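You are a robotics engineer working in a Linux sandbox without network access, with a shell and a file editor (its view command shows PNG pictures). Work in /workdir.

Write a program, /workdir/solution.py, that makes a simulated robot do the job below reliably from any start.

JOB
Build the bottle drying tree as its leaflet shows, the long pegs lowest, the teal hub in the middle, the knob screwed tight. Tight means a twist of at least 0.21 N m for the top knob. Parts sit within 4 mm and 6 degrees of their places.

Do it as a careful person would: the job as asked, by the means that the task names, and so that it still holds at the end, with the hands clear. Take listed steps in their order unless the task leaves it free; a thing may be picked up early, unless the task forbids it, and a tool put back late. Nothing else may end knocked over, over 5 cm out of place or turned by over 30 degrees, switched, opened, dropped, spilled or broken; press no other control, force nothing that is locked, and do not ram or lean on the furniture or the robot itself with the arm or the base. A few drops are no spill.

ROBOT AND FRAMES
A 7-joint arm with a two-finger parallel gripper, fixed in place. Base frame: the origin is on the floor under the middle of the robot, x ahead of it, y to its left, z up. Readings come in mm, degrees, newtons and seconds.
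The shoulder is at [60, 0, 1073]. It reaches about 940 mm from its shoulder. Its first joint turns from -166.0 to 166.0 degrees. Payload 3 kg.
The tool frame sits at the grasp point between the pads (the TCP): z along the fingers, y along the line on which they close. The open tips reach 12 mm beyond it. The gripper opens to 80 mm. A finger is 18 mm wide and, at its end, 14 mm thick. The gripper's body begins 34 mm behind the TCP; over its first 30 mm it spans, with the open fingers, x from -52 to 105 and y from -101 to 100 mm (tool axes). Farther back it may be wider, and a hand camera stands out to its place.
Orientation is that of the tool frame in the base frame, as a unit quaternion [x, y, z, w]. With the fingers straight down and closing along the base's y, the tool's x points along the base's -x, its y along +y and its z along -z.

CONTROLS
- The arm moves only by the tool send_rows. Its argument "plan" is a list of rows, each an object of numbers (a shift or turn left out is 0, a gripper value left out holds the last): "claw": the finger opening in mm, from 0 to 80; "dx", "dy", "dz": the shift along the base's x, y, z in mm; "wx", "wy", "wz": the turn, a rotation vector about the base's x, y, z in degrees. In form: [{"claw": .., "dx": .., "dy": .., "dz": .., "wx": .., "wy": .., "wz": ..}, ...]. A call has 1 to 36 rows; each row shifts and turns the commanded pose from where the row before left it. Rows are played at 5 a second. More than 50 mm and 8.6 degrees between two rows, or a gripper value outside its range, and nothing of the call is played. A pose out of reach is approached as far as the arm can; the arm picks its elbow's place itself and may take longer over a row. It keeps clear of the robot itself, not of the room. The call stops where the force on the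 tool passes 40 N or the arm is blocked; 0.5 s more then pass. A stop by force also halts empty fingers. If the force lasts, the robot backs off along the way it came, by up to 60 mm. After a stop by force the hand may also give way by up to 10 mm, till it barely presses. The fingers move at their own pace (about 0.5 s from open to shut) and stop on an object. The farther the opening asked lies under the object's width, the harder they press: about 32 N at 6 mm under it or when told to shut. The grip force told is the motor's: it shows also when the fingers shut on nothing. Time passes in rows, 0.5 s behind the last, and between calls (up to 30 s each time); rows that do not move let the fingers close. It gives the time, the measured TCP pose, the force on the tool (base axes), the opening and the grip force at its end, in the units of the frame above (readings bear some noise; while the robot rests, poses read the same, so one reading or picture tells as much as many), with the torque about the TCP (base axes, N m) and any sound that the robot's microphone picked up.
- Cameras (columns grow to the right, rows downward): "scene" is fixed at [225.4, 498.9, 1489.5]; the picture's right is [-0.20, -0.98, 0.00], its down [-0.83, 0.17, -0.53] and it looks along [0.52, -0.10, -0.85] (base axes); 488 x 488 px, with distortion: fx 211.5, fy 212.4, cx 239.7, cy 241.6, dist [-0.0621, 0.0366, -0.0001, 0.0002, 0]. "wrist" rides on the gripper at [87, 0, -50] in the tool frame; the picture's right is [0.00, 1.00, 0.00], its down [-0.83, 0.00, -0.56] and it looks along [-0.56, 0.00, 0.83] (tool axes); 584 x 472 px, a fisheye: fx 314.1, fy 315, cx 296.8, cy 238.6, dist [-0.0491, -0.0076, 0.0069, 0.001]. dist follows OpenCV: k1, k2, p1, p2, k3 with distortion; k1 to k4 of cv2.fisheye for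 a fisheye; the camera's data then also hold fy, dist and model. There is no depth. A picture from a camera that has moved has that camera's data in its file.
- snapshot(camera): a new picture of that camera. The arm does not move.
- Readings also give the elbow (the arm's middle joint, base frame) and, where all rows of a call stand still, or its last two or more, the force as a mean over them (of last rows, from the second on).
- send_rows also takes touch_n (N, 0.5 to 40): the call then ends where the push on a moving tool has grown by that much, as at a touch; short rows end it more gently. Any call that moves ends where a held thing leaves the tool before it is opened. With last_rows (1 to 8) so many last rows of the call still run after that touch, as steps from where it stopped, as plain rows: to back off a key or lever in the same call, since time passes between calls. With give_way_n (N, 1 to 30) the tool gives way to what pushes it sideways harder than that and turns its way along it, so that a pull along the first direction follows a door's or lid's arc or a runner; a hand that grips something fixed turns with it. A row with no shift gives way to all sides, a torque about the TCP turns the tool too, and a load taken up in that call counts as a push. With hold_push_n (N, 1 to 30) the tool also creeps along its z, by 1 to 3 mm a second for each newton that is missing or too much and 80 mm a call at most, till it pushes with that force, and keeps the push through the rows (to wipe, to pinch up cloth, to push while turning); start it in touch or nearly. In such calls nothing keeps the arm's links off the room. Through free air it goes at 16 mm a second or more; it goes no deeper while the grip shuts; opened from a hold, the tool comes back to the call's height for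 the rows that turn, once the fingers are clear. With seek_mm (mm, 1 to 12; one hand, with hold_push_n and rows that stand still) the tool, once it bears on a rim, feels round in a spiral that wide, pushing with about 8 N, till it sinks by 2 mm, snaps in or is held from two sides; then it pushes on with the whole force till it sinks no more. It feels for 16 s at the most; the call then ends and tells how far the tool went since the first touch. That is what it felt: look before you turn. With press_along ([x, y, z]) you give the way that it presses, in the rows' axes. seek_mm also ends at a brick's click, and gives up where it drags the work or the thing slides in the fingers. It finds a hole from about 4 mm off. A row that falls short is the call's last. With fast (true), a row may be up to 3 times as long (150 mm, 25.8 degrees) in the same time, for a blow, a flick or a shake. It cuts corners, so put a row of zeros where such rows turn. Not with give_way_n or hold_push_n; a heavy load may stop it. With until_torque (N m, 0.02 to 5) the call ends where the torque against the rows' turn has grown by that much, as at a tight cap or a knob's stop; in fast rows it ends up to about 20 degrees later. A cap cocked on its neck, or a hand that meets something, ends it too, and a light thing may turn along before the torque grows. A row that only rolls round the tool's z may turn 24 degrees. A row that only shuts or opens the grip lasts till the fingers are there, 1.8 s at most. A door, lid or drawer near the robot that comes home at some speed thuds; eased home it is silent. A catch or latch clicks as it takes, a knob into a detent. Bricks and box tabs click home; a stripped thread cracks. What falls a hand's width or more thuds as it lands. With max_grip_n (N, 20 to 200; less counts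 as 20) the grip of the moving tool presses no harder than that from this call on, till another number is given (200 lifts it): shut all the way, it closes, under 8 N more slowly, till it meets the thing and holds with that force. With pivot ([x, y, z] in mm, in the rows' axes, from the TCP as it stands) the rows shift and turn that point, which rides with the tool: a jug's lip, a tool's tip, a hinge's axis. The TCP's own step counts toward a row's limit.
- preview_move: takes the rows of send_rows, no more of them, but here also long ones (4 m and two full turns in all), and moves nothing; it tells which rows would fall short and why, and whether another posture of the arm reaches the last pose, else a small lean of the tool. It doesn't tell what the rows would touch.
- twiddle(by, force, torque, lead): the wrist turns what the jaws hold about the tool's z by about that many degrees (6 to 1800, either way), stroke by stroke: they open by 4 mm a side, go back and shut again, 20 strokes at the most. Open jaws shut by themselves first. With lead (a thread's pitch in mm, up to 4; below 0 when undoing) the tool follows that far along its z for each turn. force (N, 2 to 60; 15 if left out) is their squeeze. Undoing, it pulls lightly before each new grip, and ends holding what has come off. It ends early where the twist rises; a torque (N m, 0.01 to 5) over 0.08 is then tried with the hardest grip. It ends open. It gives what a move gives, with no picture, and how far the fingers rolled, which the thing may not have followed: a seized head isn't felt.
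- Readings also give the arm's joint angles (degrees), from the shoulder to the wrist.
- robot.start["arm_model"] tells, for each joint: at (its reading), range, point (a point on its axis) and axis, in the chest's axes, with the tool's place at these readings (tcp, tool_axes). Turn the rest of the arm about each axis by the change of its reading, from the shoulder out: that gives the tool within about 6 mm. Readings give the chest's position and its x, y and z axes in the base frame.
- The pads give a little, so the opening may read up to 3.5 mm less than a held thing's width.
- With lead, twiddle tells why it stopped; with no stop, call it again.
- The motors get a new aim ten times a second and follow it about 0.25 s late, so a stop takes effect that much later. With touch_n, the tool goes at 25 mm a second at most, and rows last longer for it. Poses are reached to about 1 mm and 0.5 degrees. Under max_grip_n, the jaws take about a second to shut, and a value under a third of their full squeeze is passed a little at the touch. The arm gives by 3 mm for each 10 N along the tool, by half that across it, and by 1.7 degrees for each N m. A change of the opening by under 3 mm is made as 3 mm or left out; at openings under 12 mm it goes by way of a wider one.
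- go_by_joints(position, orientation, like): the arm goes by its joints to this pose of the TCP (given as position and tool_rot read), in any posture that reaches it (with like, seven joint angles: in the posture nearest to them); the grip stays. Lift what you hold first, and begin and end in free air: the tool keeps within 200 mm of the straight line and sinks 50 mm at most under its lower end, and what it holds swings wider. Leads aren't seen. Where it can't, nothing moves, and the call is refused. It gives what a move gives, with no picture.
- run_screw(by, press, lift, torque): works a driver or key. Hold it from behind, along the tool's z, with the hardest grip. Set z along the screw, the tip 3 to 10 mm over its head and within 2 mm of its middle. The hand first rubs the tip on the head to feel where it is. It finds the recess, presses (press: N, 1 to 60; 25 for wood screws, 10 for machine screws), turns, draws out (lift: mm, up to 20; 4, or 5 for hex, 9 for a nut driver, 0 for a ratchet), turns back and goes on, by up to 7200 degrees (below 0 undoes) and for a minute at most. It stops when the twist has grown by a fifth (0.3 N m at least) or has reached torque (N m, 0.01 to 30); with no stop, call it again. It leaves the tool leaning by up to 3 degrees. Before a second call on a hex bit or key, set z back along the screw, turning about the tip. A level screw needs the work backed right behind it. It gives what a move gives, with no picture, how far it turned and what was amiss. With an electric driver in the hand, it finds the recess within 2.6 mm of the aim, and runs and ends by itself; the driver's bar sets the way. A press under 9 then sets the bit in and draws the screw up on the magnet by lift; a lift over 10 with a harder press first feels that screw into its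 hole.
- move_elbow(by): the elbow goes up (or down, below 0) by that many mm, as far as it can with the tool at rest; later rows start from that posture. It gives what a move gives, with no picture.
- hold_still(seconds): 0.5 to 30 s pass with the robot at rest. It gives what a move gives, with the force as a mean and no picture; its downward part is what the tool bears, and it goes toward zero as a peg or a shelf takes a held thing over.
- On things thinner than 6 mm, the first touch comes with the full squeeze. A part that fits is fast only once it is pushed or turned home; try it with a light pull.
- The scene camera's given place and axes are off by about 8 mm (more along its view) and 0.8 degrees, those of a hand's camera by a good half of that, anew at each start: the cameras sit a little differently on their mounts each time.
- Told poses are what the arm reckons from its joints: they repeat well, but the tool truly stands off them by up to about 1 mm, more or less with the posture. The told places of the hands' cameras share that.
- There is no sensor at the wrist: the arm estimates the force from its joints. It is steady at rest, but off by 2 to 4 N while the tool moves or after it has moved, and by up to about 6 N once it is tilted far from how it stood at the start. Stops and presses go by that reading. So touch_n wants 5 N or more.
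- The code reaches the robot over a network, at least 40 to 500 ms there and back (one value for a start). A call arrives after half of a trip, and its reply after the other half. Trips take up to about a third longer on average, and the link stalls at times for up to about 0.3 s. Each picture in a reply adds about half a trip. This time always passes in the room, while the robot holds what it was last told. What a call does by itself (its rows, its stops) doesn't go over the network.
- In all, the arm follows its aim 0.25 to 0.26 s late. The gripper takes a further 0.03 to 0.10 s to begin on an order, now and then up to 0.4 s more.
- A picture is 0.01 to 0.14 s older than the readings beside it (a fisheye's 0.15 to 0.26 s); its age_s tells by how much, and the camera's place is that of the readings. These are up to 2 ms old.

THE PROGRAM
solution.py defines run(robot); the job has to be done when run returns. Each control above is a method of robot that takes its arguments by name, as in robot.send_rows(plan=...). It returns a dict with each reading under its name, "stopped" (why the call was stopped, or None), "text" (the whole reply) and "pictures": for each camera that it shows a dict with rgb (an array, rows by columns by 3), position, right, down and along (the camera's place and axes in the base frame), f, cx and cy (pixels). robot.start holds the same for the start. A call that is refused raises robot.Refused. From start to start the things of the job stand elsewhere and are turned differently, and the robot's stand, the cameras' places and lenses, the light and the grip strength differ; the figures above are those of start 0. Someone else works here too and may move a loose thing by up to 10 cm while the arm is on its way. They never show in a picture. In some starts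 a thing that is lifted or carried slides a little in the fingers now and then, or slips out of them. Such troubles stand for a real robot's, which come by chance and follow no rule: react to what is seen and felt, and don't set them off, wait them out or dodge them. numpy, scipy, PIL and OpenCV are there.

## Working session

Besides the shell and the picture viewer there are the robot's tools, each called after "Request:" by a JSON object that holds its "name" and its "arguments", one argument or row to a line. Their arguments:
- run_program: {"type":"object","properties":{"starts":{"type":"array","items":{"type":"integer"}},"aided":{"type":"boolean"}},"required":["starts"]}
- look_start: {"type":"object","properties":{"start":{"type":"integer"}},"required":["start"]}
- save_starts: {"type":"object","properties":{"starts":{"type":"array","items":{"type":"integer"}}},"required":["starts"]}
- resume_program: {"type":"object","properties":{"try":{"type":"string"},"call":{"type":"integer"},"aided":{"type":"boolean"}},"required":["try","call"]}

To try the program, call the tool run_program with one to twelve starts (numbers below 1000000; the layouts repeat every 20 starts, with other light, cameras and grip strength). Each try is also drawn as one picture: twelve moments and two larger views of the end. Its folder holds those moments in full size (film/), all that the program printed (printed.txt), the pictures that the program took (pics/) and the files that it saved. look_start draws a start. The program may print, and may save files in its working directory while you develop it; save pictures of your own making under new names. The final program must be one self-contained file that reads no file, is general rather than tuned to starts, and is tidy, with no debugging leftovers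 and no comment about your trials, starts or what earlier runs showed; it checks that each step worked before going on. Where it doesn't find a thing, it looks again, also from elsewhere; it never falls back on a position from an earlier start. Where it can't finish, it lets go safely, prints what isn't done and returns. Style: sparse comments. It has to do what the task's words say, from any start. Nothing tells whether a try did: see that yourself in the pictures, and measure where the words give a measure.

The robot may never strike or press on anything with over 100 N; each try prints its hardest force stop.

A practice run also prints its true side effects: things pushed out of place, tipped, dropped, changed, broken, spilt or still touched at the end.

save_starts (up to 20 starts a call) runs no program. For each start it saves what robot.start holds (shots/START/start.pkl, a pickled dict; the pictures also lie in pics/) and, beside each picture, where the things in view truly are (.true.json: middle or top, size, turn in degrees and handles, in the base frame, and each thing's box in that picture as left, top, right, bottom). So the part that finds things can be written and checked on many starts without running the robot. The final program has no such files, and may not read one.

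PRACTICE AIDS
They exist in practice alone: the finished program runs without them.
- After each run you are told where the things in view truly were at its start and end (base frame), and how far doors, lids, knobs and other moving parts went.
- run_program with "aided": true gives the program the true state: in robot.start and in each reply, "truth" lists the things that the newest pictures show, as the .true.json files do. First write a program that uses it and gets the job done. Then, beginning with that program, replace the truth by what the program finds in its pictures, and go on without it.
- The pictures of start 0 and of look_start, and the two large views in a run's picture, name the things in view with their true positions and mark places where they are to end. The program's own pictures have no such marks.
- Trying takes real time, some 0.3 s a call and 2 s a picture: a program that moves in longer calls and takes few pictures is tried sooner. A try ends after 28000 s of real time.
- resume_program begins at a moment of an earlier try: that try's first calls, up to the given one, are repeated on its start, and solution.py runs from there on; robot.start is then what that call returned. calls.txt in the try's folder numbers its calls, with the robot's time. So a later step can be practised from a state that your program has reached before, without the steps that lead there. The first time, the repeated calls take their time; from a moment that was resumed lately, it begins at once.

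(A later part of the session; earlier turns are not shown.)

Request:
{"name": "run_program", "arguments": {
  "starts": [72,73,74,75,76,77,78,79,80,81,82,83],
  "aided": true
}}

```text
start 72: the program ran to its end; ended at 740 s after 306 calls; force stops 0; side effects: dt peg8 is still touched; picture: runs/019_start72/film.png
truly, at the start (base frame, mm): long peg middle [222.0, 675.0, 824.0], turned -45.0 degrees; long peg middle [254.0, 644.0, 824.0], turned -45.0 degrees; long peg middle [254.0, 707.0, 824.0], turned -45.0 degrees; long peg middle [286.0, 675.0, 824.0], turned -45.0 degrees; peg hub middle [382.0, 644.0, 788.0], turned -45.0 degrees; short peg middle [583.0, 244.0, 807.0], turned -45.0 degrees; short peg middle [615.0, 212.0, 807.0], turned -45.0 degrees; short peg middle [615.0, 276.0, 807.0], turned -45.0 degrees; short peg middle [647.0, 244.0, 807.0], turned -45.0 degrees; peg hub middle [444.0, 275.0, 788.0], turned -33.0 degrees; short peg middle [647.0, 308.0, 807.0], turned -45.0 degrees; short peg middle [679.0, 276.0, 807.0], turned -45.0 degrees; short peg middle [679.0, 340.0, 807.0], turned -45.0 degrees; short peg middle [711.0, 308.0, 807.0], turned -45.0 degrees; peg hub middle [253.0, 474.0, 788.0], turned -154.0 degrees; top knob middle [632.0, 437.0, 773.0], turned -42.0 degrees
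truly, at the end (base frame, mm): long peg middle [535.0, 552.0, 845.0], turned -35.0 degrees; long peg middle [447.0, 460.0, 845.0], turned -94.0 degrees; long peg middle [537.0, 462.0, 845.0], turned -106.0 degrees; long peg middle [446.0, 550.0, 845.0], turned -41.0 degrees; peg hub middle [491.0, 506.0, 914.0], turned -45.0 degrees; short peg middle [529.0, 543.0, 935.0], turned 59.0 degrees; short peg middle [454.0, 543.0, 935.0], turned 34.0 degrees; short peg middle [439.0, 506.0, 883.0], turned 8.0 degrees; short peg middle [455.0, 469.0, 935.0], turned -47.0 degrees; peg hub middle [492.0, 506.0, 862.0], turned 45.0 degrees; short peg middle [492.0, 453.0, 883.0], turned -104.0 degrees; short peg middle [492.0, 559.0, 883.0], turned 104.0 degrees; short peg middle [544.0, 506.0, 883.0], turned 81.0 degrees; peg hub middle [491.0, 506.0, 810.0], turned -134.0 degrees; top knob middle [293.0, 561.0, 773.0], turned -26.0 degrees; drip dish middle [491.0, 506.0, 857.0], turned -45.0 degrees
Stopped: there is no way to take a short peg to its place. Not done: 1 of the short pegs of tier 3, screwing the knob tight.

start 73: the program ran to its end; ended at 1575 s after 609 calls; force stops 0; side effects: none; picture: runs/019_start73/film.png
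truly, at the start (base frame, mm): long peg middle [152.0, 675.0, 824.0], turned -45.0 degrees; long peg middle [184.0, 643.0, 824.0], turned -45.0 degrees; long peg middle [184.0, 707.0, 824.0], turned -45.0 degrees; long peg middle [216.0, 675.0, 824.0], turned -45.0 degrees; peg hub middle [311.0, 643.0, 788.0], turned -45.0 degrees; short peg middle [513.0, 244.0, 807.0], turned -45.0 degrees; short peg middle [544.0, 212.0, 807.0], turned -45.0 degrees; short peg middle [544.0, 276.0, 807.0], turned -45.0 degrees; short peg middle [576.0, 244.0, 807.0], turned -45.0 degrees; peg hub middle [451.0, 209.0, 788.0], turned -150.0 degrees; short peg middle [576.0, 308.0, 807.0], turned -45.0 degrees; short peg middle [608.0, 276.0, 807.0], turned -45.0 degrees; short peg middle [608.0, 339.0, 807.0], turned -45.0 degrees; short peg middle [640.0, 308.0, 807.0], turned -45.0 degrees; peg hub middle [209.0, 527.0, 788.0], turned -45.0 degrees; top knob middle [532.0, 435.0, 773.0], turned -119.0 degrees
truly, at the end (base frame, mm): long peg middle [467.0, 550.0, 845.0], turned -37.0 degrees; long peg middle [375.0, 462.0, 845.0], turned -96.0 degrees; long peg middle [377.0, 552.0, 845.0], turned -6.0 degrees; long peg middle [465.0, 460.0, 845.0], turned -93.0 degrees; peg hub middle [421.0, 506.0, 914.0], turned -43.0 degrees; short peg middle [385.0, 467.0, 935.0], turned -52.0 degrees; short peg middle [459.0, 470.0, 935.0], turned -57.0 degrees; short peg middle [457.0, 544.0, 935.0], turned 87.0 degrees; short peg middle [382.0, 542.0, 935.0], turned 19.0 degrees; peg hub middle [421.0, 506.0, 862.0], turned -137.0 degrees; short peg middle [473.0, 504.0, 883.0], turned 48.0 degrees; short peg middle [368.0, 507.0, 883.0], turned -83.0 degrees; short peg middle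 [419.0, 453.0, 883.0], turned -89.0 degrees; short peg middle [422.0, 558.0, 883.0], turned 128.0 degrees; peg hub middle [421.0, 506.0, 810.0], turned -46.0 degrees; top knob middle [420.0, 506.0, 951.0], turned -58.0 degrees
The drying tree is built and its knob is tight.

start 74: the program ran to its end; ended at 1091 s after 532 calls; force stops 0; side effects: none; picture: runs/019_start74/film.png
truly, at the start (base frame, mm): long peg middle [152.0, 605.0, 824.0], turned -45.0 degrees; long peg middle [184.0, 573.0, 824.0], turned -45.0 degrees; long peg middle [184.0, 636.0, 824.0], turned -45.0 degrees; long peg middle [216.0, 605.0, 824.0], turned -45.0 degrees; peg hub middle [311.0, 573.0, 788.0], turned -45.0 degrees; short peg middle [513.0, 173.0, 807.0], turned -45.0 degrees; short peg middle [544.0, 141.0, 807.0], turned -45.0 degrees; short peg middle [544.0, 205.0, 807.0], turned -45.0 degrees; short peg middle [576.0, 173.0, 807.0], turned -45.0 degrees; peg hub middle [352.0, 246.0, 788.0], turned 5.0 degrees; short peg middle [576.0, 237.0, 807.0], turned -45.0 degrees; short peg middle [608.0, 205.0, 807.0], turned -45.0 degrees; short peg middle [608.0, 269.0, 807.0], turned -45.0 degrees; short peg middle [640.0, 237.0, 807.0], turned -45.0 degrees; peg hub middle [209.0, 456.0, 788.0], turned -45.0 degrees; top knob middle [587.0, 382.0, 773.0], turned 6.0 degrees
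truly, at the end (base frame, mm): long peg middle [464.0, 389.0, 845.0], turned 162.0 degrees; long peg middle [324.0, 469.0, 786.0], turned 76.0 degrees; long peg middle [467.0, 479.0, 845.0], turned 161.0 degrees; long peg middle [375.0, 391.0, 845.0], turned 38.0 degrees; peg hub middle [313.0, 573.0, 788.0], turned -38.0 degrees; short peg middle [513.0, 173.0, 807.0], turned -45.0 degrees; short peg middle [544.0, 141.0, 807.0], turned -45.0 degrees; short peg middle [544.0, 205.0, 807.0], turned -45.0 degrees; short peg middle [576.0, 173.0, 807.0], turned -45.0 degrees; peg hub middle [352.0, 246.0, 788.0], turned 5.0 degrees; short peg middle [576.0, 237.0, 807.0], turned -45.0 degrees; short peg middle [608.0, 205.0, 807.0], turned -45.0 degrees; short peg middle [608.0, 269.0, 807.0], turned -45.0 degrees; short peg middle [640.0, 237.0, 807.0], turned -45.0 degrees; peg hub middle [421.0, 435.0, 810.0], turned 44.0 degrees; top knob middle [568.0, 324.0, 773.0], turned -97.0 degrees
Stopped: the long peg slipped out of the fingers. Not done: 1 of the long pegs of tier 1, the teal hub of tier 2, 4 of the short pegs of tier 2, the white hub of tier 3, 4 of the short pegs of tier 3, screwing the knob tight.

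start 75: the program ran to its end; ended at 1486 s after 608 calls; force stops 0; side effects: none; picture: runs/019_start75/film.png
truly, at the start (base frame, mm): long peg middle [223.0, 746.0, 824.0], turned -45.0 degrees; long peg middle [255.0, 714.0, 824.0], turned -45.0 degrees; long peg middle [255.0, 778.0, 824.0], turned -45.0 degrees; long peg middle [286.0, 746.0, 824.0], turned -45.0 degrees; peg hub middle [382.0, 714.0, 788.0], turned -45.0 degrees; short peg middle [583.0, 315.0, 807.0], turned -45.0 degrees; short peg middle [615.0, 283.0, 807.0], turned -45.0 degrees; short peg middle [615.0, 346.0, 807.0], turned -45.0 degrees; short peg middle [647.0, 315.0, 807.0], turned -45.0 degrees; peg hub middle [479.0, 320.0, 788.0], turned -91.0 degrees; short peg middle [647.0, 378.0, 807.0], turned -45.0 degrees; short peg middle [679.0, 346.0, 807.0], turned -45.0 degrees; short peg middle [679.0, 410.0, 807.0], turned -45.0 degrees; short peg middle [711.0, 378.0, 807.0], turned -45.0 degrees; peg hub middle [251.0, 538.0, 788.0], turned 81.0 degrees; top knob middle [652.0, 499.0, 773.0], turned -71.0 degrees
truly, at the end (base frame, mm): long peg middle [450.0, 528.0, 845.0], turned -146.0 degrees; long peg middle [534.0, 624.0, 845.0], turned -91.0 degrees; long peg middle [443.0, 617.0, 845.0], turned -27.0 degrees; long peg middle [539.0, 534.0, 845.0], turned -104.0 degrees; peg hub middle [472.0, 631.0, 862.0], turned -53.0 degrees; short peg middle [544.0, 573.0, 883.0], turned -102.0 degrees; short peg middle [495.0, 629.0, 883.0], turned -79.0 degrees; short peg middle [615.0, 346.0, 807.0], turned -45.0 degrees; short peg middle [602.0, 587.0, 782.0], turned -79.0 degrees; peg hub middle [491.0, 576.0, 862.0], turned -138.0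 degrees; short peg middle [647.0, 378.0, 807.0], turned -45.0 degrees; short peg middle [679.0, 346.0, 807.0], turned -45.0 degrees; short peg middle [488.0, 524.0, 883.0], turned -91.0 degrees; short peg middle [439.0, 579.0, 883.0], turned 40.0 degrees; peg hub middle [491.0, 576.0, 810.0], turned 138.0 degrees; top knob middle [652.0, 499.0, 773.0], turned -71.0 degrees
Stopped: no white hub was found. Not done: the white hub of tier 3, 4 of the short pegs of tier 3, screwing the knob tight.

start 76: the program ran to its end; ended at 1030 s after 480 calls; force stops 0; side effects: none; picture: runs/019_start76/film.png
truly, at the start (base frame, mm): long peg middle [222.0, 675.0, 824.0], turned -45.0 degrees; long peg middle [254.0, 644.0, 824.0], turned -45.0 degrees; long peg middle [254.0, 707.0, 824.0], turned -45.0 degrees; long peg middle [286.0, 675.0, 824.0], turned -45.0 degrees; peg hub middle [382.0, 644.0, 788.0], turned -45.0 degrees; short peg middle [583.0, 244.0, 807.0], turned -45.0 degrees; short peg middle [615.0, 212.0, 807.0], turned -45.0 degrees; short peg middle [615.0, 276.0, 807.0], turned -45.0 degrees; short peg middle [647.0, 244.0, 807.0], turned -45.0 degrees; peg hub middle [482.0, 260.0, 788.0], turned -108.0 degrees; short peg middle [647.0, 308.0, 807.0], turned -45.0 degrees; short peg middle [679.0, 276.0, 807.0], turned -45.0 degrees; short peg middle [679.0, 340.0, 807.0], turned -45.0 degrees; short peg middle [711.0, 308.0, 807.0], turned -45.0 degrees; peg hub middle [279.0, 527.0, 788.0], turned -45.0 degrees; top knob middle [625.0, 400.0, 773.0], turned 87.0 degrees
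truly, at the end (base frame, mm): long peg middle [537.0, 550.0, 845.0], turned -36.0 degrees; long peg middle [446.0, 461.0, 845.0], turned -95.0 degrees; long peg middle [536.0, 460.0, 845.0], turned -126.0 degrees; long peg middle [447.0, 551.0, 845.0], turned -30.0 degrees; peg hub middle [491.0, 506.0, 914.0], turned -44.0 degrees; short peg middle [478.0, 370.0, 768.0], turned -97.0 degrees; short peg middle [615.0, 212.0, 807.0], turned -45.0 degrees; short peg middle [527.0, 543.0, 935.0], turned 62.0 degrees; short peg middle [647.0, 244.0, 807.0], turned -45.0 degrees; peg hub middle [491.0, 506.0, 862.0], turned -134.0 degrees; short peg middle [438.0, 505.0, 883.0], turned -165.0 degrees; short peg middle [492.0, 453.0, 883.0], turned -103.0 degrees; short peg middle [490.0, 559.0, 883.0], turned 102.0 degrees; short peg middle [544.0, 507.0, 883.0], turned 90.0 degrees; peg hub middle [491.0, 506.0, 810.0], turned -45.0 degrees; top knob middle [625.0, 400.0, 773.0], turned 87.0 degrees
Stopped: the short peg slipped out of the fingers. Not done: 3 of the short pegs of tier 3, screwing the knob tight.

start 77: the program ran to its end; ended at 671 s after 300 calls; force stops 0; side effects: none; picture: runs/019_start77/film.png
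truly, at the start (base frame, mm): long peg middle [258.0, 640.0, 824.0], turned -45.0 degrees; long peg middle [290.0, 608.0, 824.0], turned -45.0 degrees; long peg middle [290.0, 672.0, 824.0], turned -45.0 degrees; long peg middle [322.0, 640.0, 824.0], turned -45.0 degrees; peg hub middle [417.0, 608.0, 788.0], turned -45.0 degrees; short peg middle [619.0, 209.0, 807.0], turned -45.0 degrees; short peg middle [651.0, 177.0, 807.0], turned -45.0 degrees; short peg middle [651.0, 240.0, 807.0], turned -45.0 degrees; short peg middle [682.0, 209.0, 807.0], turned -45.0 degrees; peg hub middle [466.0, 320.0, 788.0], turned 149.0 degrees; short peg middle [682.0, 272.0, 807.0], turned -45.0 degrees; short peg middle [714.0, 240.0, 807.0], turned -45.0 degrees; short peg middle [714.0, 304.0, 807.0], turned -45.0 degrees; short peg middle [746.0, 272.0, 807.0], turned -45.0 degrees; peg hub middle [301.0, 457.0, 788.0], turned 169.0 degrees; top knob middle [680.0, 431.0, 773.0], turned 67.0 degrees
truly, at the end (base frame, mm): long peg middle [572.0, 515.0, 845.0], turned -36.0 degrees; long peg middle [482.0, 515.0, 845.0], turned -30.0 degrees; long peg middle [482.0, 425.0, 845.0], turned -73.0 degrees; long peg middle [572.0, 425.0, 845.0], turned -111.0 degrees; peg hub middle [417.0, 608.0, 788.0], turned -45.0 degrees; short peg middle [619.0, 209.0, 807.0], turned -45.0 degrees; short peg middle [528.0, 523.0, 883.0], turned -77.0 degrees; short peg middle [651.0, 241.0, 807.0], turned -43.0 degrees; short peg middle [939.0, -33.0, 756.0], turned 143.0 degrees; peg hub middle [527.0, 470.0, 862.0], turned 134.0 degrees; short peg middle [651.0, 177.0, 807.0], turned -149.0 degrees; short peg middle [646.0, 284.0, 768.0], turned -28.0 degrees; short peg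 middle [580.0, 469.0, 883.0], turned 80.0 degrees; short peg middle [474.0, 471.0, 883.0], turned 13.0 degrees; peg hub middle [527.0, 470.0, 810.0], turned 135.0 degrees; top knob middle [329.0, 526.0, 773.0], turned 113.0 degrees
Stopped: the short peg slipped out of the fingers. Not done: 1 of the short pegs of tier 2, the white hub of tier 3, 4 of the short pegs of tier 3, screwing the knob tight.

start 78: the program ran to its end; ended at 291 s after 114 calls; force stops 0; side effects: none; picture: runs/019_start78/film.png
truly, at the start (base frame, mm): long peg middle [187.0, 711.0, 824.0], turned -45.0 degrees; long peg middle [219.0, 679.0, 824.0], turned -45.0 degrees; long peg middle [219.0, 743.0, 824.0], turned -45.0 degrees; long peg middle [251.0, 711.0, 824.0], turned -45.0 degrees; peg hub middle [346.0, 679.0, 788.0], turned -45.0 degrees; short peg middle [548.0, 280.0, 807.0], turned -45.0 degrees; short peg middle [580.0, 248.0, 807.0], turned -45.0 degrees; short peg middle [580.0, 311.0, 807.0], turned -45.0 degrees; short peg middle [612.0, 280.0, 807.0], turned -45.0 degrees; peg hub middle [665.0, 207.0, 788.0], turned -116.0 degrees; short peg middle [612.0, 343.0, 807.0], turned -45.0 degrees; short peg middle [643.0, 311.0, 807.0], turned -45.0 degrees; short peg middle [643.0, 375.0, 807.0], turned -45.0 degrees; short peg middle [675.0, 343.0, 807.0], turned -45.0 degrees; peg hub middle [222.0, 511.0, 788.0], turned 142.0 degrees; top knob middle [618.0, 491.0, 773.0], turned -31.0 degrees
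truly, at the end (base frame, mm): long peg middle [500.0, 587.0, 845.0], turned -35.0 degrees; long peg middle [412.0, 496.0, 845.0], turned -83.0 degrees; long peg middle [285.0, 729.0, 768.0], turned -142.0 degrees; long peg middle [502.0, 497.0, 845.0], turned -102.0 degrees; peg hub middle [346.0, 679.0, 788.0], turned -45.0 degrees; short peg middle [548.0, 280.0, 807.0], turned -45.0 degrees; short peg middle [580.0, 248.0, 807.0], turned -45.0 degrees; short peg middle [580.0, 311.0, 807.0], turned -45.0 degrees; short peg middle [612.0, 280.0, 807.0], turned -45.0 degrees; peg hub middle [665.0, 207.0, 788.0], turned -116.0 degrees; short peg middle [612.0, 343.0, 807.0], turned -45.0 degrees; short peg middle [643.0, 311.0, 807.0], turned -45.0 degrees; short peg middle [643.0, 375.0, 807.0], turned -45.0 degrees; short peg middle [675.0, 343.0, 807.0], turned -45.0 degrees; peg hub middle [456.0, 541.0, 810.0], turned 136.0 degrees; top knob middle [258.0, 599.0, 773.0], turned 16.0 degrees
Stopped: there is no way to take a long peg to its place. Not done: 1 of the long pegs of tier 1, the teal hub of tier 2, 4 of the short pegs of tier 2, the white hub of tier 3, 4 of the short pegs of tier 3, screwing the knob tight.

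start 79: the program ran to its end; ended at 717 s after 270 calls; force stops 0; side effects: none; picture: runs/019_start79/film.png
truly, at the start (base frame, mm): long peg middle [117.0, 569.0, 824.0], turned -45.0 degrees; long peg middle [148.0, 537.0, 824.0], turned -45.0 degrees; long peg middle [148.0, 601.0, 824.0], turned -45.0 degrees; long peg middle [180.0, 569.0, 824.0], turned -45.0 degrees; peg hub middle [276.0, 537.0, 788.0], turned -45.0 degrees; short peg middle [477.0, 138.0, 807.0], turned -45.0 degrees; short peg middle [509.0, 106.0, 807.0], turned -45.0 degrees; short peg middle [509.0, 170.0, 807.0], turned -45.0 degrees; short peg middle [541.0, 138.0, 807.0], turned -45.0 degrees; peg hub middle [357.0, 153.0, 788.0], turned -33.0 degrees; short peg middle [541.0, 202.0, 807.0], turned -45.0 degrees; short peg middle [573.0, 170.0, 807.0], turned -45.0 degrees; short peg middle [573.0, 233.0, 807.0], turned -45.0 degrees; short peg middle [605.0, 202.0, 807.0], turned -45.0 degrees; peg hub middle [173.0, 421.0, 788.0], turned -45.0 degrees; top knob middle [504.0, 309.0, 773.0], turned -35.0 degrees
truly, at the end (base frame, mm): long peg middle [342.0, 355.0, 845.0], turned -134.0 degrees; long peg middle [341.0, 444.0, 845.0], turned -45.0 degrees; long peg middle [430.0, 445.0, 845.0], turned -17.0 degrees; long peg middle [431.0, 355.0, 845.0], turned -126.0 degrees; peg hub middle [386.0, 399.0, 914.0], turned -44.0 degrees; short peg middle [263.0, 582.0, 768.0], turned -17.0 degrees; short peg middle [423.0, 437.0, 935.0], turned 145.0 degrees; short peg middle [349.0, 362.0, 935.0], turned -44.0 degrees; short peg middle [438.0, 401.0, 883.0], turned -16.0 degrees; peg hub middle [386.0, 400.0, 862.0], turned -44.0 degrees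; short peg middle [333.0, 399.0, 883.0], turned -83.0 degrees; short peg middle [385.0, 453.0, 883.0], turned -8.0 degrees; short peg middle [387.0, 347.0, 883.0], turned -103.0 degrees; short peg middle [525.0, 424.0, 762.0], turned 45.0 degrees; peg hub middle [386.0, 399.0, 810.0], turned -135.0 degrees; top knob middle [191.0, 486.0, 773.0], turned -4.0 degrees
Stopped: there is no way to take a short peg to its place. Not done: 2 of the short pegs of tier 3, screwing the knob tight.

start 80: the program ran to its end; ended at 508 s after 223 calls; force stops 0; side effects: none; picture: runs/019_start80/film.png
truly, at the start (base frame, mm): long peg middle [293.0, 675.0, 824.0], turned -45.0 degrees; long peg middle [325.0, 643.0, 824.0], turned -45.0 degrees; long peg middle [325.0, 707.0, 824.0], turned -45.0 degrees; long peg middle [357.0, 675.0, 824.0], turned -45.0 degrees; peg hub middle [453.0, 643.0, 788.0], turned -45.0 degrees; short peg middle [654.0, 244.0, 807.0], turned -45.0 degrees; short peg middle [686.0, 212.0, 807.0], turned -45.0 degrees; short peg middle [686.0, 276.0, 807.0], turned -45.0 degrees; short peg middle [718.0, 244.0, 807.0], turned -45.0 degrees; peg hub middle [413.0, 423.0, 788.0], turned -26.0 degrees; short peg middle [718.0, 308.0, 807.0], turned -45.0 degrees; short peg middle [750.0, 276.0, 807.0], turned -45.0 degrees; short peg middle [750.0, 339.0, 807.0], turned -45.0 degrees; short peg middle [781.0, 308.0, 807.0], turned -45.0 degrees; peg hub middle [350.0, 527.0, 788.0], turned -45.0 degrees; top knob middle [687.0, 412.0, 773.0], turned -54.0 degrees
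truly, at the end (base frame, mm): long peg middle [607.0, 551.0, 845.0], turned -17.0 degrees; long peg middle [518.0, 461.0, 845.0], turned -62.0 degrees; long peg middle [499.0, 611.0, 768.0], turned -88.0 degrees; long peg middle [607.0, 461.0, 845.0], turned -85.0 degrees; peg hub middle [453.0, 644.0, 788.0], turned -45.0 degrees; short peg middle [654.0, 244.0, 807.0], turned -45.0 degrees; short peg middle [686.0, 212.0, 807.0], turned -45.0 degrees; short peg middle [686.0, 276.0, 807.0], turned -45.0 degrees; short peg middle [718.0, 244.0, 807.0], turned -45.0 degrees; peg hub middle [413.0, 423.0, 788.0], turned -26.0 degrees; peg hub middle [562.0, 506.0, 810.0], turned -45.0 degrees; top knob middle [593.0, 338.0, 773.0], turned -129.0 degrees; drip dish middle [562.0, 506.0, 857.0], turned -45.0 degrees; drying tree parts board middle [527.0, 470.0, 770.0], turned -45.0 degrees; drying tree leaflet middle [686.0, 686.0, 883.0], turned -45.0 degrees; navy bottle lid middle [1033.0, 516.0, 922.0], turned to -0.0 degrees (shut 0.0, open 150.0)
truly, parts that move: navy bottle lid turns from 0 (shut) to 150 (open) degrees: -0 at the start, -0 to -0 on the way, -0 at the end
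Stopped: there is no way to take a long peg to its place. Not done: 1 of the long pegs of tier 1, the teal hub of tier 2, 4 of the short pegs of tier 2, the white hub of tier 3, 4 of the short pegs of tier 3, screwing the knob tight.

start 81: the program ran to its end; ended at 1157 s after 504 calls; force stops 0; side effects: none; picture: runs/019_start81/film.png
truly, at the start (base frame, mm): long peg middle [152.0, 746.0, 824.0], turned -45.0 degrees; long peg middle [184.0, 714.0, 824.0], turned -45.0 degrees; long peg middle [184.0, 778.0, 824.0], turned -45.0 degrees; long peg middle [216.0, 746.0, 824.0], turned -45.0 degrees; peg hub middle [311.0, 714.0, 788.0], turned -45.0 degrees; short peg middle [513.0, 315.0, 807.0], turned -45.0 degrees; short peg middle [544.0, 283.0, 807.0], turned -45.0 degrees; short peg middle [544.0, 346.0, 807.0], turned -45.0 degrees; short peg middle [576.0, 315.0, 807.0], turned -45.0 degrees; peg hub middle [446.0, 349.0, 788.0], turned -60.0 degrees; short peg middle [576.0, 378.0, 807.0], turned -45.0 degrees; short peg middle [608.0, 346.0, 807.0], turned -45.0 degrees; short peg middle [608.0, 410.0, 807.0], turned -45.0 degrees; short peg middle [640.0, 378.0, 807.0], turned -45.0 degrees; peg hub middle [209.0, 598.0, 788.0], turned -45.0 degrees; top knob middle [544.0, 515.0, 773.0], turned 165.0 degrees
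truly, at the end (base frame, mm): long peg middle [466.0, 620.0, 845.0], turned 3.0 degrees; long peg middle [375.0, 532.0, 845.0], turned 162.0 degrees; long peg middle [465.0, 531.0, 845.0], turned -127.0 degrees; long peg middle [377.0, 622.0, 845.0], turned -45.0 degrees; peg hub middle [421.0, 577.0, 914.0], turned -46.0 degrees; short peg middle [384.0, 614.0, 935.0], turned 47.0 degrees; short peg middle [383.0, 540.0, 935.0], turned -55.0 degrees; short peg middle [458.0, 613.0, 935.0], turned 98.0 degrees; short peg middle [368.0, 577.0, 883.0], turned -119.0 degrees; peg hub middle [421.0, 576.0, 862.0], turned -46.0 degrees; short peg middle [422.0, 629.0, 883.0], turned 92.0 degrees; short peg middle [420.0, 524.0, 883.0], turned -48.0 degrees; short peg middle [487.0, 609.0, 788.0], turned 136.0 degrees; short peg middle [473.0, 576.0, 883.0], turned 87.0 degrees; peg hub middle [421.0, 576.0, 810.0], turned -46.0 degrees; top knob middle [223.0, 635.0, 773.0], turned -120.0 degrees
Stopped: there is no way to take a short peg to its place. Not done: 1 of the short pegs of tier 3, screwing the knob tight.

start 82: the program ran to its end; ended at 2711 s after 986 calls; force stops 0; side effects: dt hub2 on the floor; picture: runs/019_start82/film.png
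truly, at the start (base frame, mm): long peg middle [152.0, 675.0, 824.0], turned -45.0 degrees; long peg middle [184.0, 644.0, 824.0], turned -45.0 degrees; long peg middle [184.0, 707.0, 824.0], turned -45.0 degrees; long peg middle [215.0, 675.0, 824.0], turned -45.0 degrees; peg hub middle [311.0, 644.0, 788.0], turned -45.0 degrees; short peg middle [513.0, 244.0, 807.0], turned -45.0 degrees; short peg middle [544.0, 212.0, 807.0], turned -45.0 degrees; short peg middle [544.0, 276.0, 807.0], turned -45.0 degrees; short peg middle [576.0, 244.0, 807.0], turned -45.0 degrees; peg hub middle [322.0, 359.0, 788.0], turned -140.0 degrees; short peg middle [576.0, 308.0, 807.0], turned -45.0 degrees; short peg middle [608.0, 276.0, 807.0], turned -45.0 degrees; short peg middle [608.0, 340.0, 807.0], turned -45.0 degrees; short peg middle [640.0, 308.0, 807.0], turned -45.0 degrees; peg hub middle [208.0, 527.0, 788.0], turned -45.0 degrees; top knob middle [528.0, 441.0, 773.0], turned 37.0 degrees
truly, at the end (base frame, mm): long peg middle [622.0, 472.0, 756.0], turned -132.0 degrees; long peg middle [376.0, 461.0, 845.0], turned -95.0 degrees; long peg middle [465.0, 551.0, 845.0], turned -17.0 degrees; long peg middle [465.0, 462.0, 845.0], turned -110.0 degrees; peg hub middle [420.0, 506.0, 810.0], turned -45.0 degrees; short peg middle [544.0, 212.0, 807.0], turned -45.0 degrees; short peg middle [544.0, 276.0, 807.0], turned -45.0 degrees; peg hub middle [322.0, 359.0, 788.0], turned -140.0 degrees; short peg middle [576.0, 308.0, 807.0], turned -45.0 degrees; short peg middle [608.0, 276.0, 807.0], turned -45.0 degrees; short peg middle [608.0, 340.0, 807.0], turned -45.0 degrees; peg hub middle [-1559.0, -883.0, 26.0], turned 23.0 degrees; top knob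 middle [528.0, 441.0, 773.0], turned 37.0 degrees; drip dish middle [421.0, 506.0, 857.0], turned -45.0 degrees; drying tree parts board middle [385.0, 470.0, 770.0], turned -45.0 degrees; drying tree leaflet middle [547.0, 692.0, 883.0], turned -44.0 degrees
Stopped: there is no way to take a long peg to its place. Not done: 1 of the long pegs of tier 1, the teal hub of tier 2, 4 of the short pegs of tier 2, the white hub of tier 3, 4 of the short pegs of tier 3, screwing the knob tight.

start 83: the program ran to its end; ended at 569 s after 286 calls; force stops 0; side effects: none; picture: runs/019_start83/film.png
truly, at the start (base frame, mm): long peg middle [187.0, 569.0, 824.0], turned -45.0 degrees; long peg middle [219.0, 537.0, 824.0], turned -45.0 degrees; long peg middle [219.0, 601.0, 824.0], turned -45.0 degrees; long peg middle [251.0, 569.0, 824.0], turned -45.0 degrees; peg hub middle [346.0, 537.0, 788.0], turned -45.0 degrees; short peg middle [548.0, 138.0, 807.0], turned -45.0 degrees; short peg middle [580.0, 106.0, 807.0], turned -45.0 degrees; short peg middle [580.0, 170.0, 807.0], turned -45.0 degrees; short peg middle [612.0, 138.0, 807.0], turned -45.0 degrees; peg hub middle [306.0, 333.0, 788.0], turned -138.0 degrees; short peg middle [612.0, 202.0, 807.0], turned -45.0 degrees; short peg middle [643.0, 170.0, 807.0], turned -45.0 degrees; short peg middle [643.0, 233.0, 807.0], turned -45.0 degrees; short peg middle [675.0, 202.0, 807.0], turned -45.0 degrees; peg hub middle [244.0, 421.0, 788.0], turned -45.0 degrees; top knob middle [576.0, 293.0, 773.0], turned -45.0 degrees
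truly, at the end (base frame, mm): long peg middle [410.0, 353.0, 845.0], turned -115.0 degrees; long peg middle [402.0, 486.0, 768.0], turned -37.0 degrees; long peg middle [497.0, 444.0, 845.0], turned -5.0 degrees; long peg middle [500.0, 355.0, 845.0], turned -125.0 degrees; peg hub middle [346.0, 538.0, 788.0], turned -45.0 degrees; short peg middle [580.0, 106.0, 807.0], turned -45.0 degrees; peg hub middle [306.0, 333.0, 788.0], turned -138.0 degrees; short peg middle [675.0, 201.0, 807.0], turned -45.0 degrees; peg hub middle [454.0, 399.0, 810.0], turned -134.0 degrees; drying tree leaflet middle [580.0, 580.0, 883.0], turned -45.0 degrees; drip dish middle [454.0, 399.0, 857.0], turned -43.0 degrees; drying tree parts board middle [421.0, 364.0, 770.0], turned -45.0 degrees; yellow bottle lid middle [628.0, 707.0, 907.0], turned to -0.0 degrees (shut 0.0, open 150.0); yellow bottle middle [628.0, 707.0, 827.0], turned -43.0 degrees; cream bottle lid middle [753.0, 615.0, 882.0], turned to -0.0 degrees (shut 0.0, open 150.0); cream bottle middle [753.0, 616.0, 813.0], turned -42.0 degrees
truly, parts that move: yellow bottle lid turns from 0 (shut) to 150 (open) degrees: -0 at the start, -0 to -0 on the way, -0 at the end; cream bottle lid turns from 0 (shut) to 150 (open) degrees: -0 at the start, -0 to -0 on the way, -0 at the end
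Stopped: there is no way to take a long peg to its place. Not done: 1 of the long pegs of tier 1, the teal hub of tier 2, 4 of the short pegs of tier 2, the white hub of tier 3, 4 of the short pegs of tier 3, screwing the knob tight.
```

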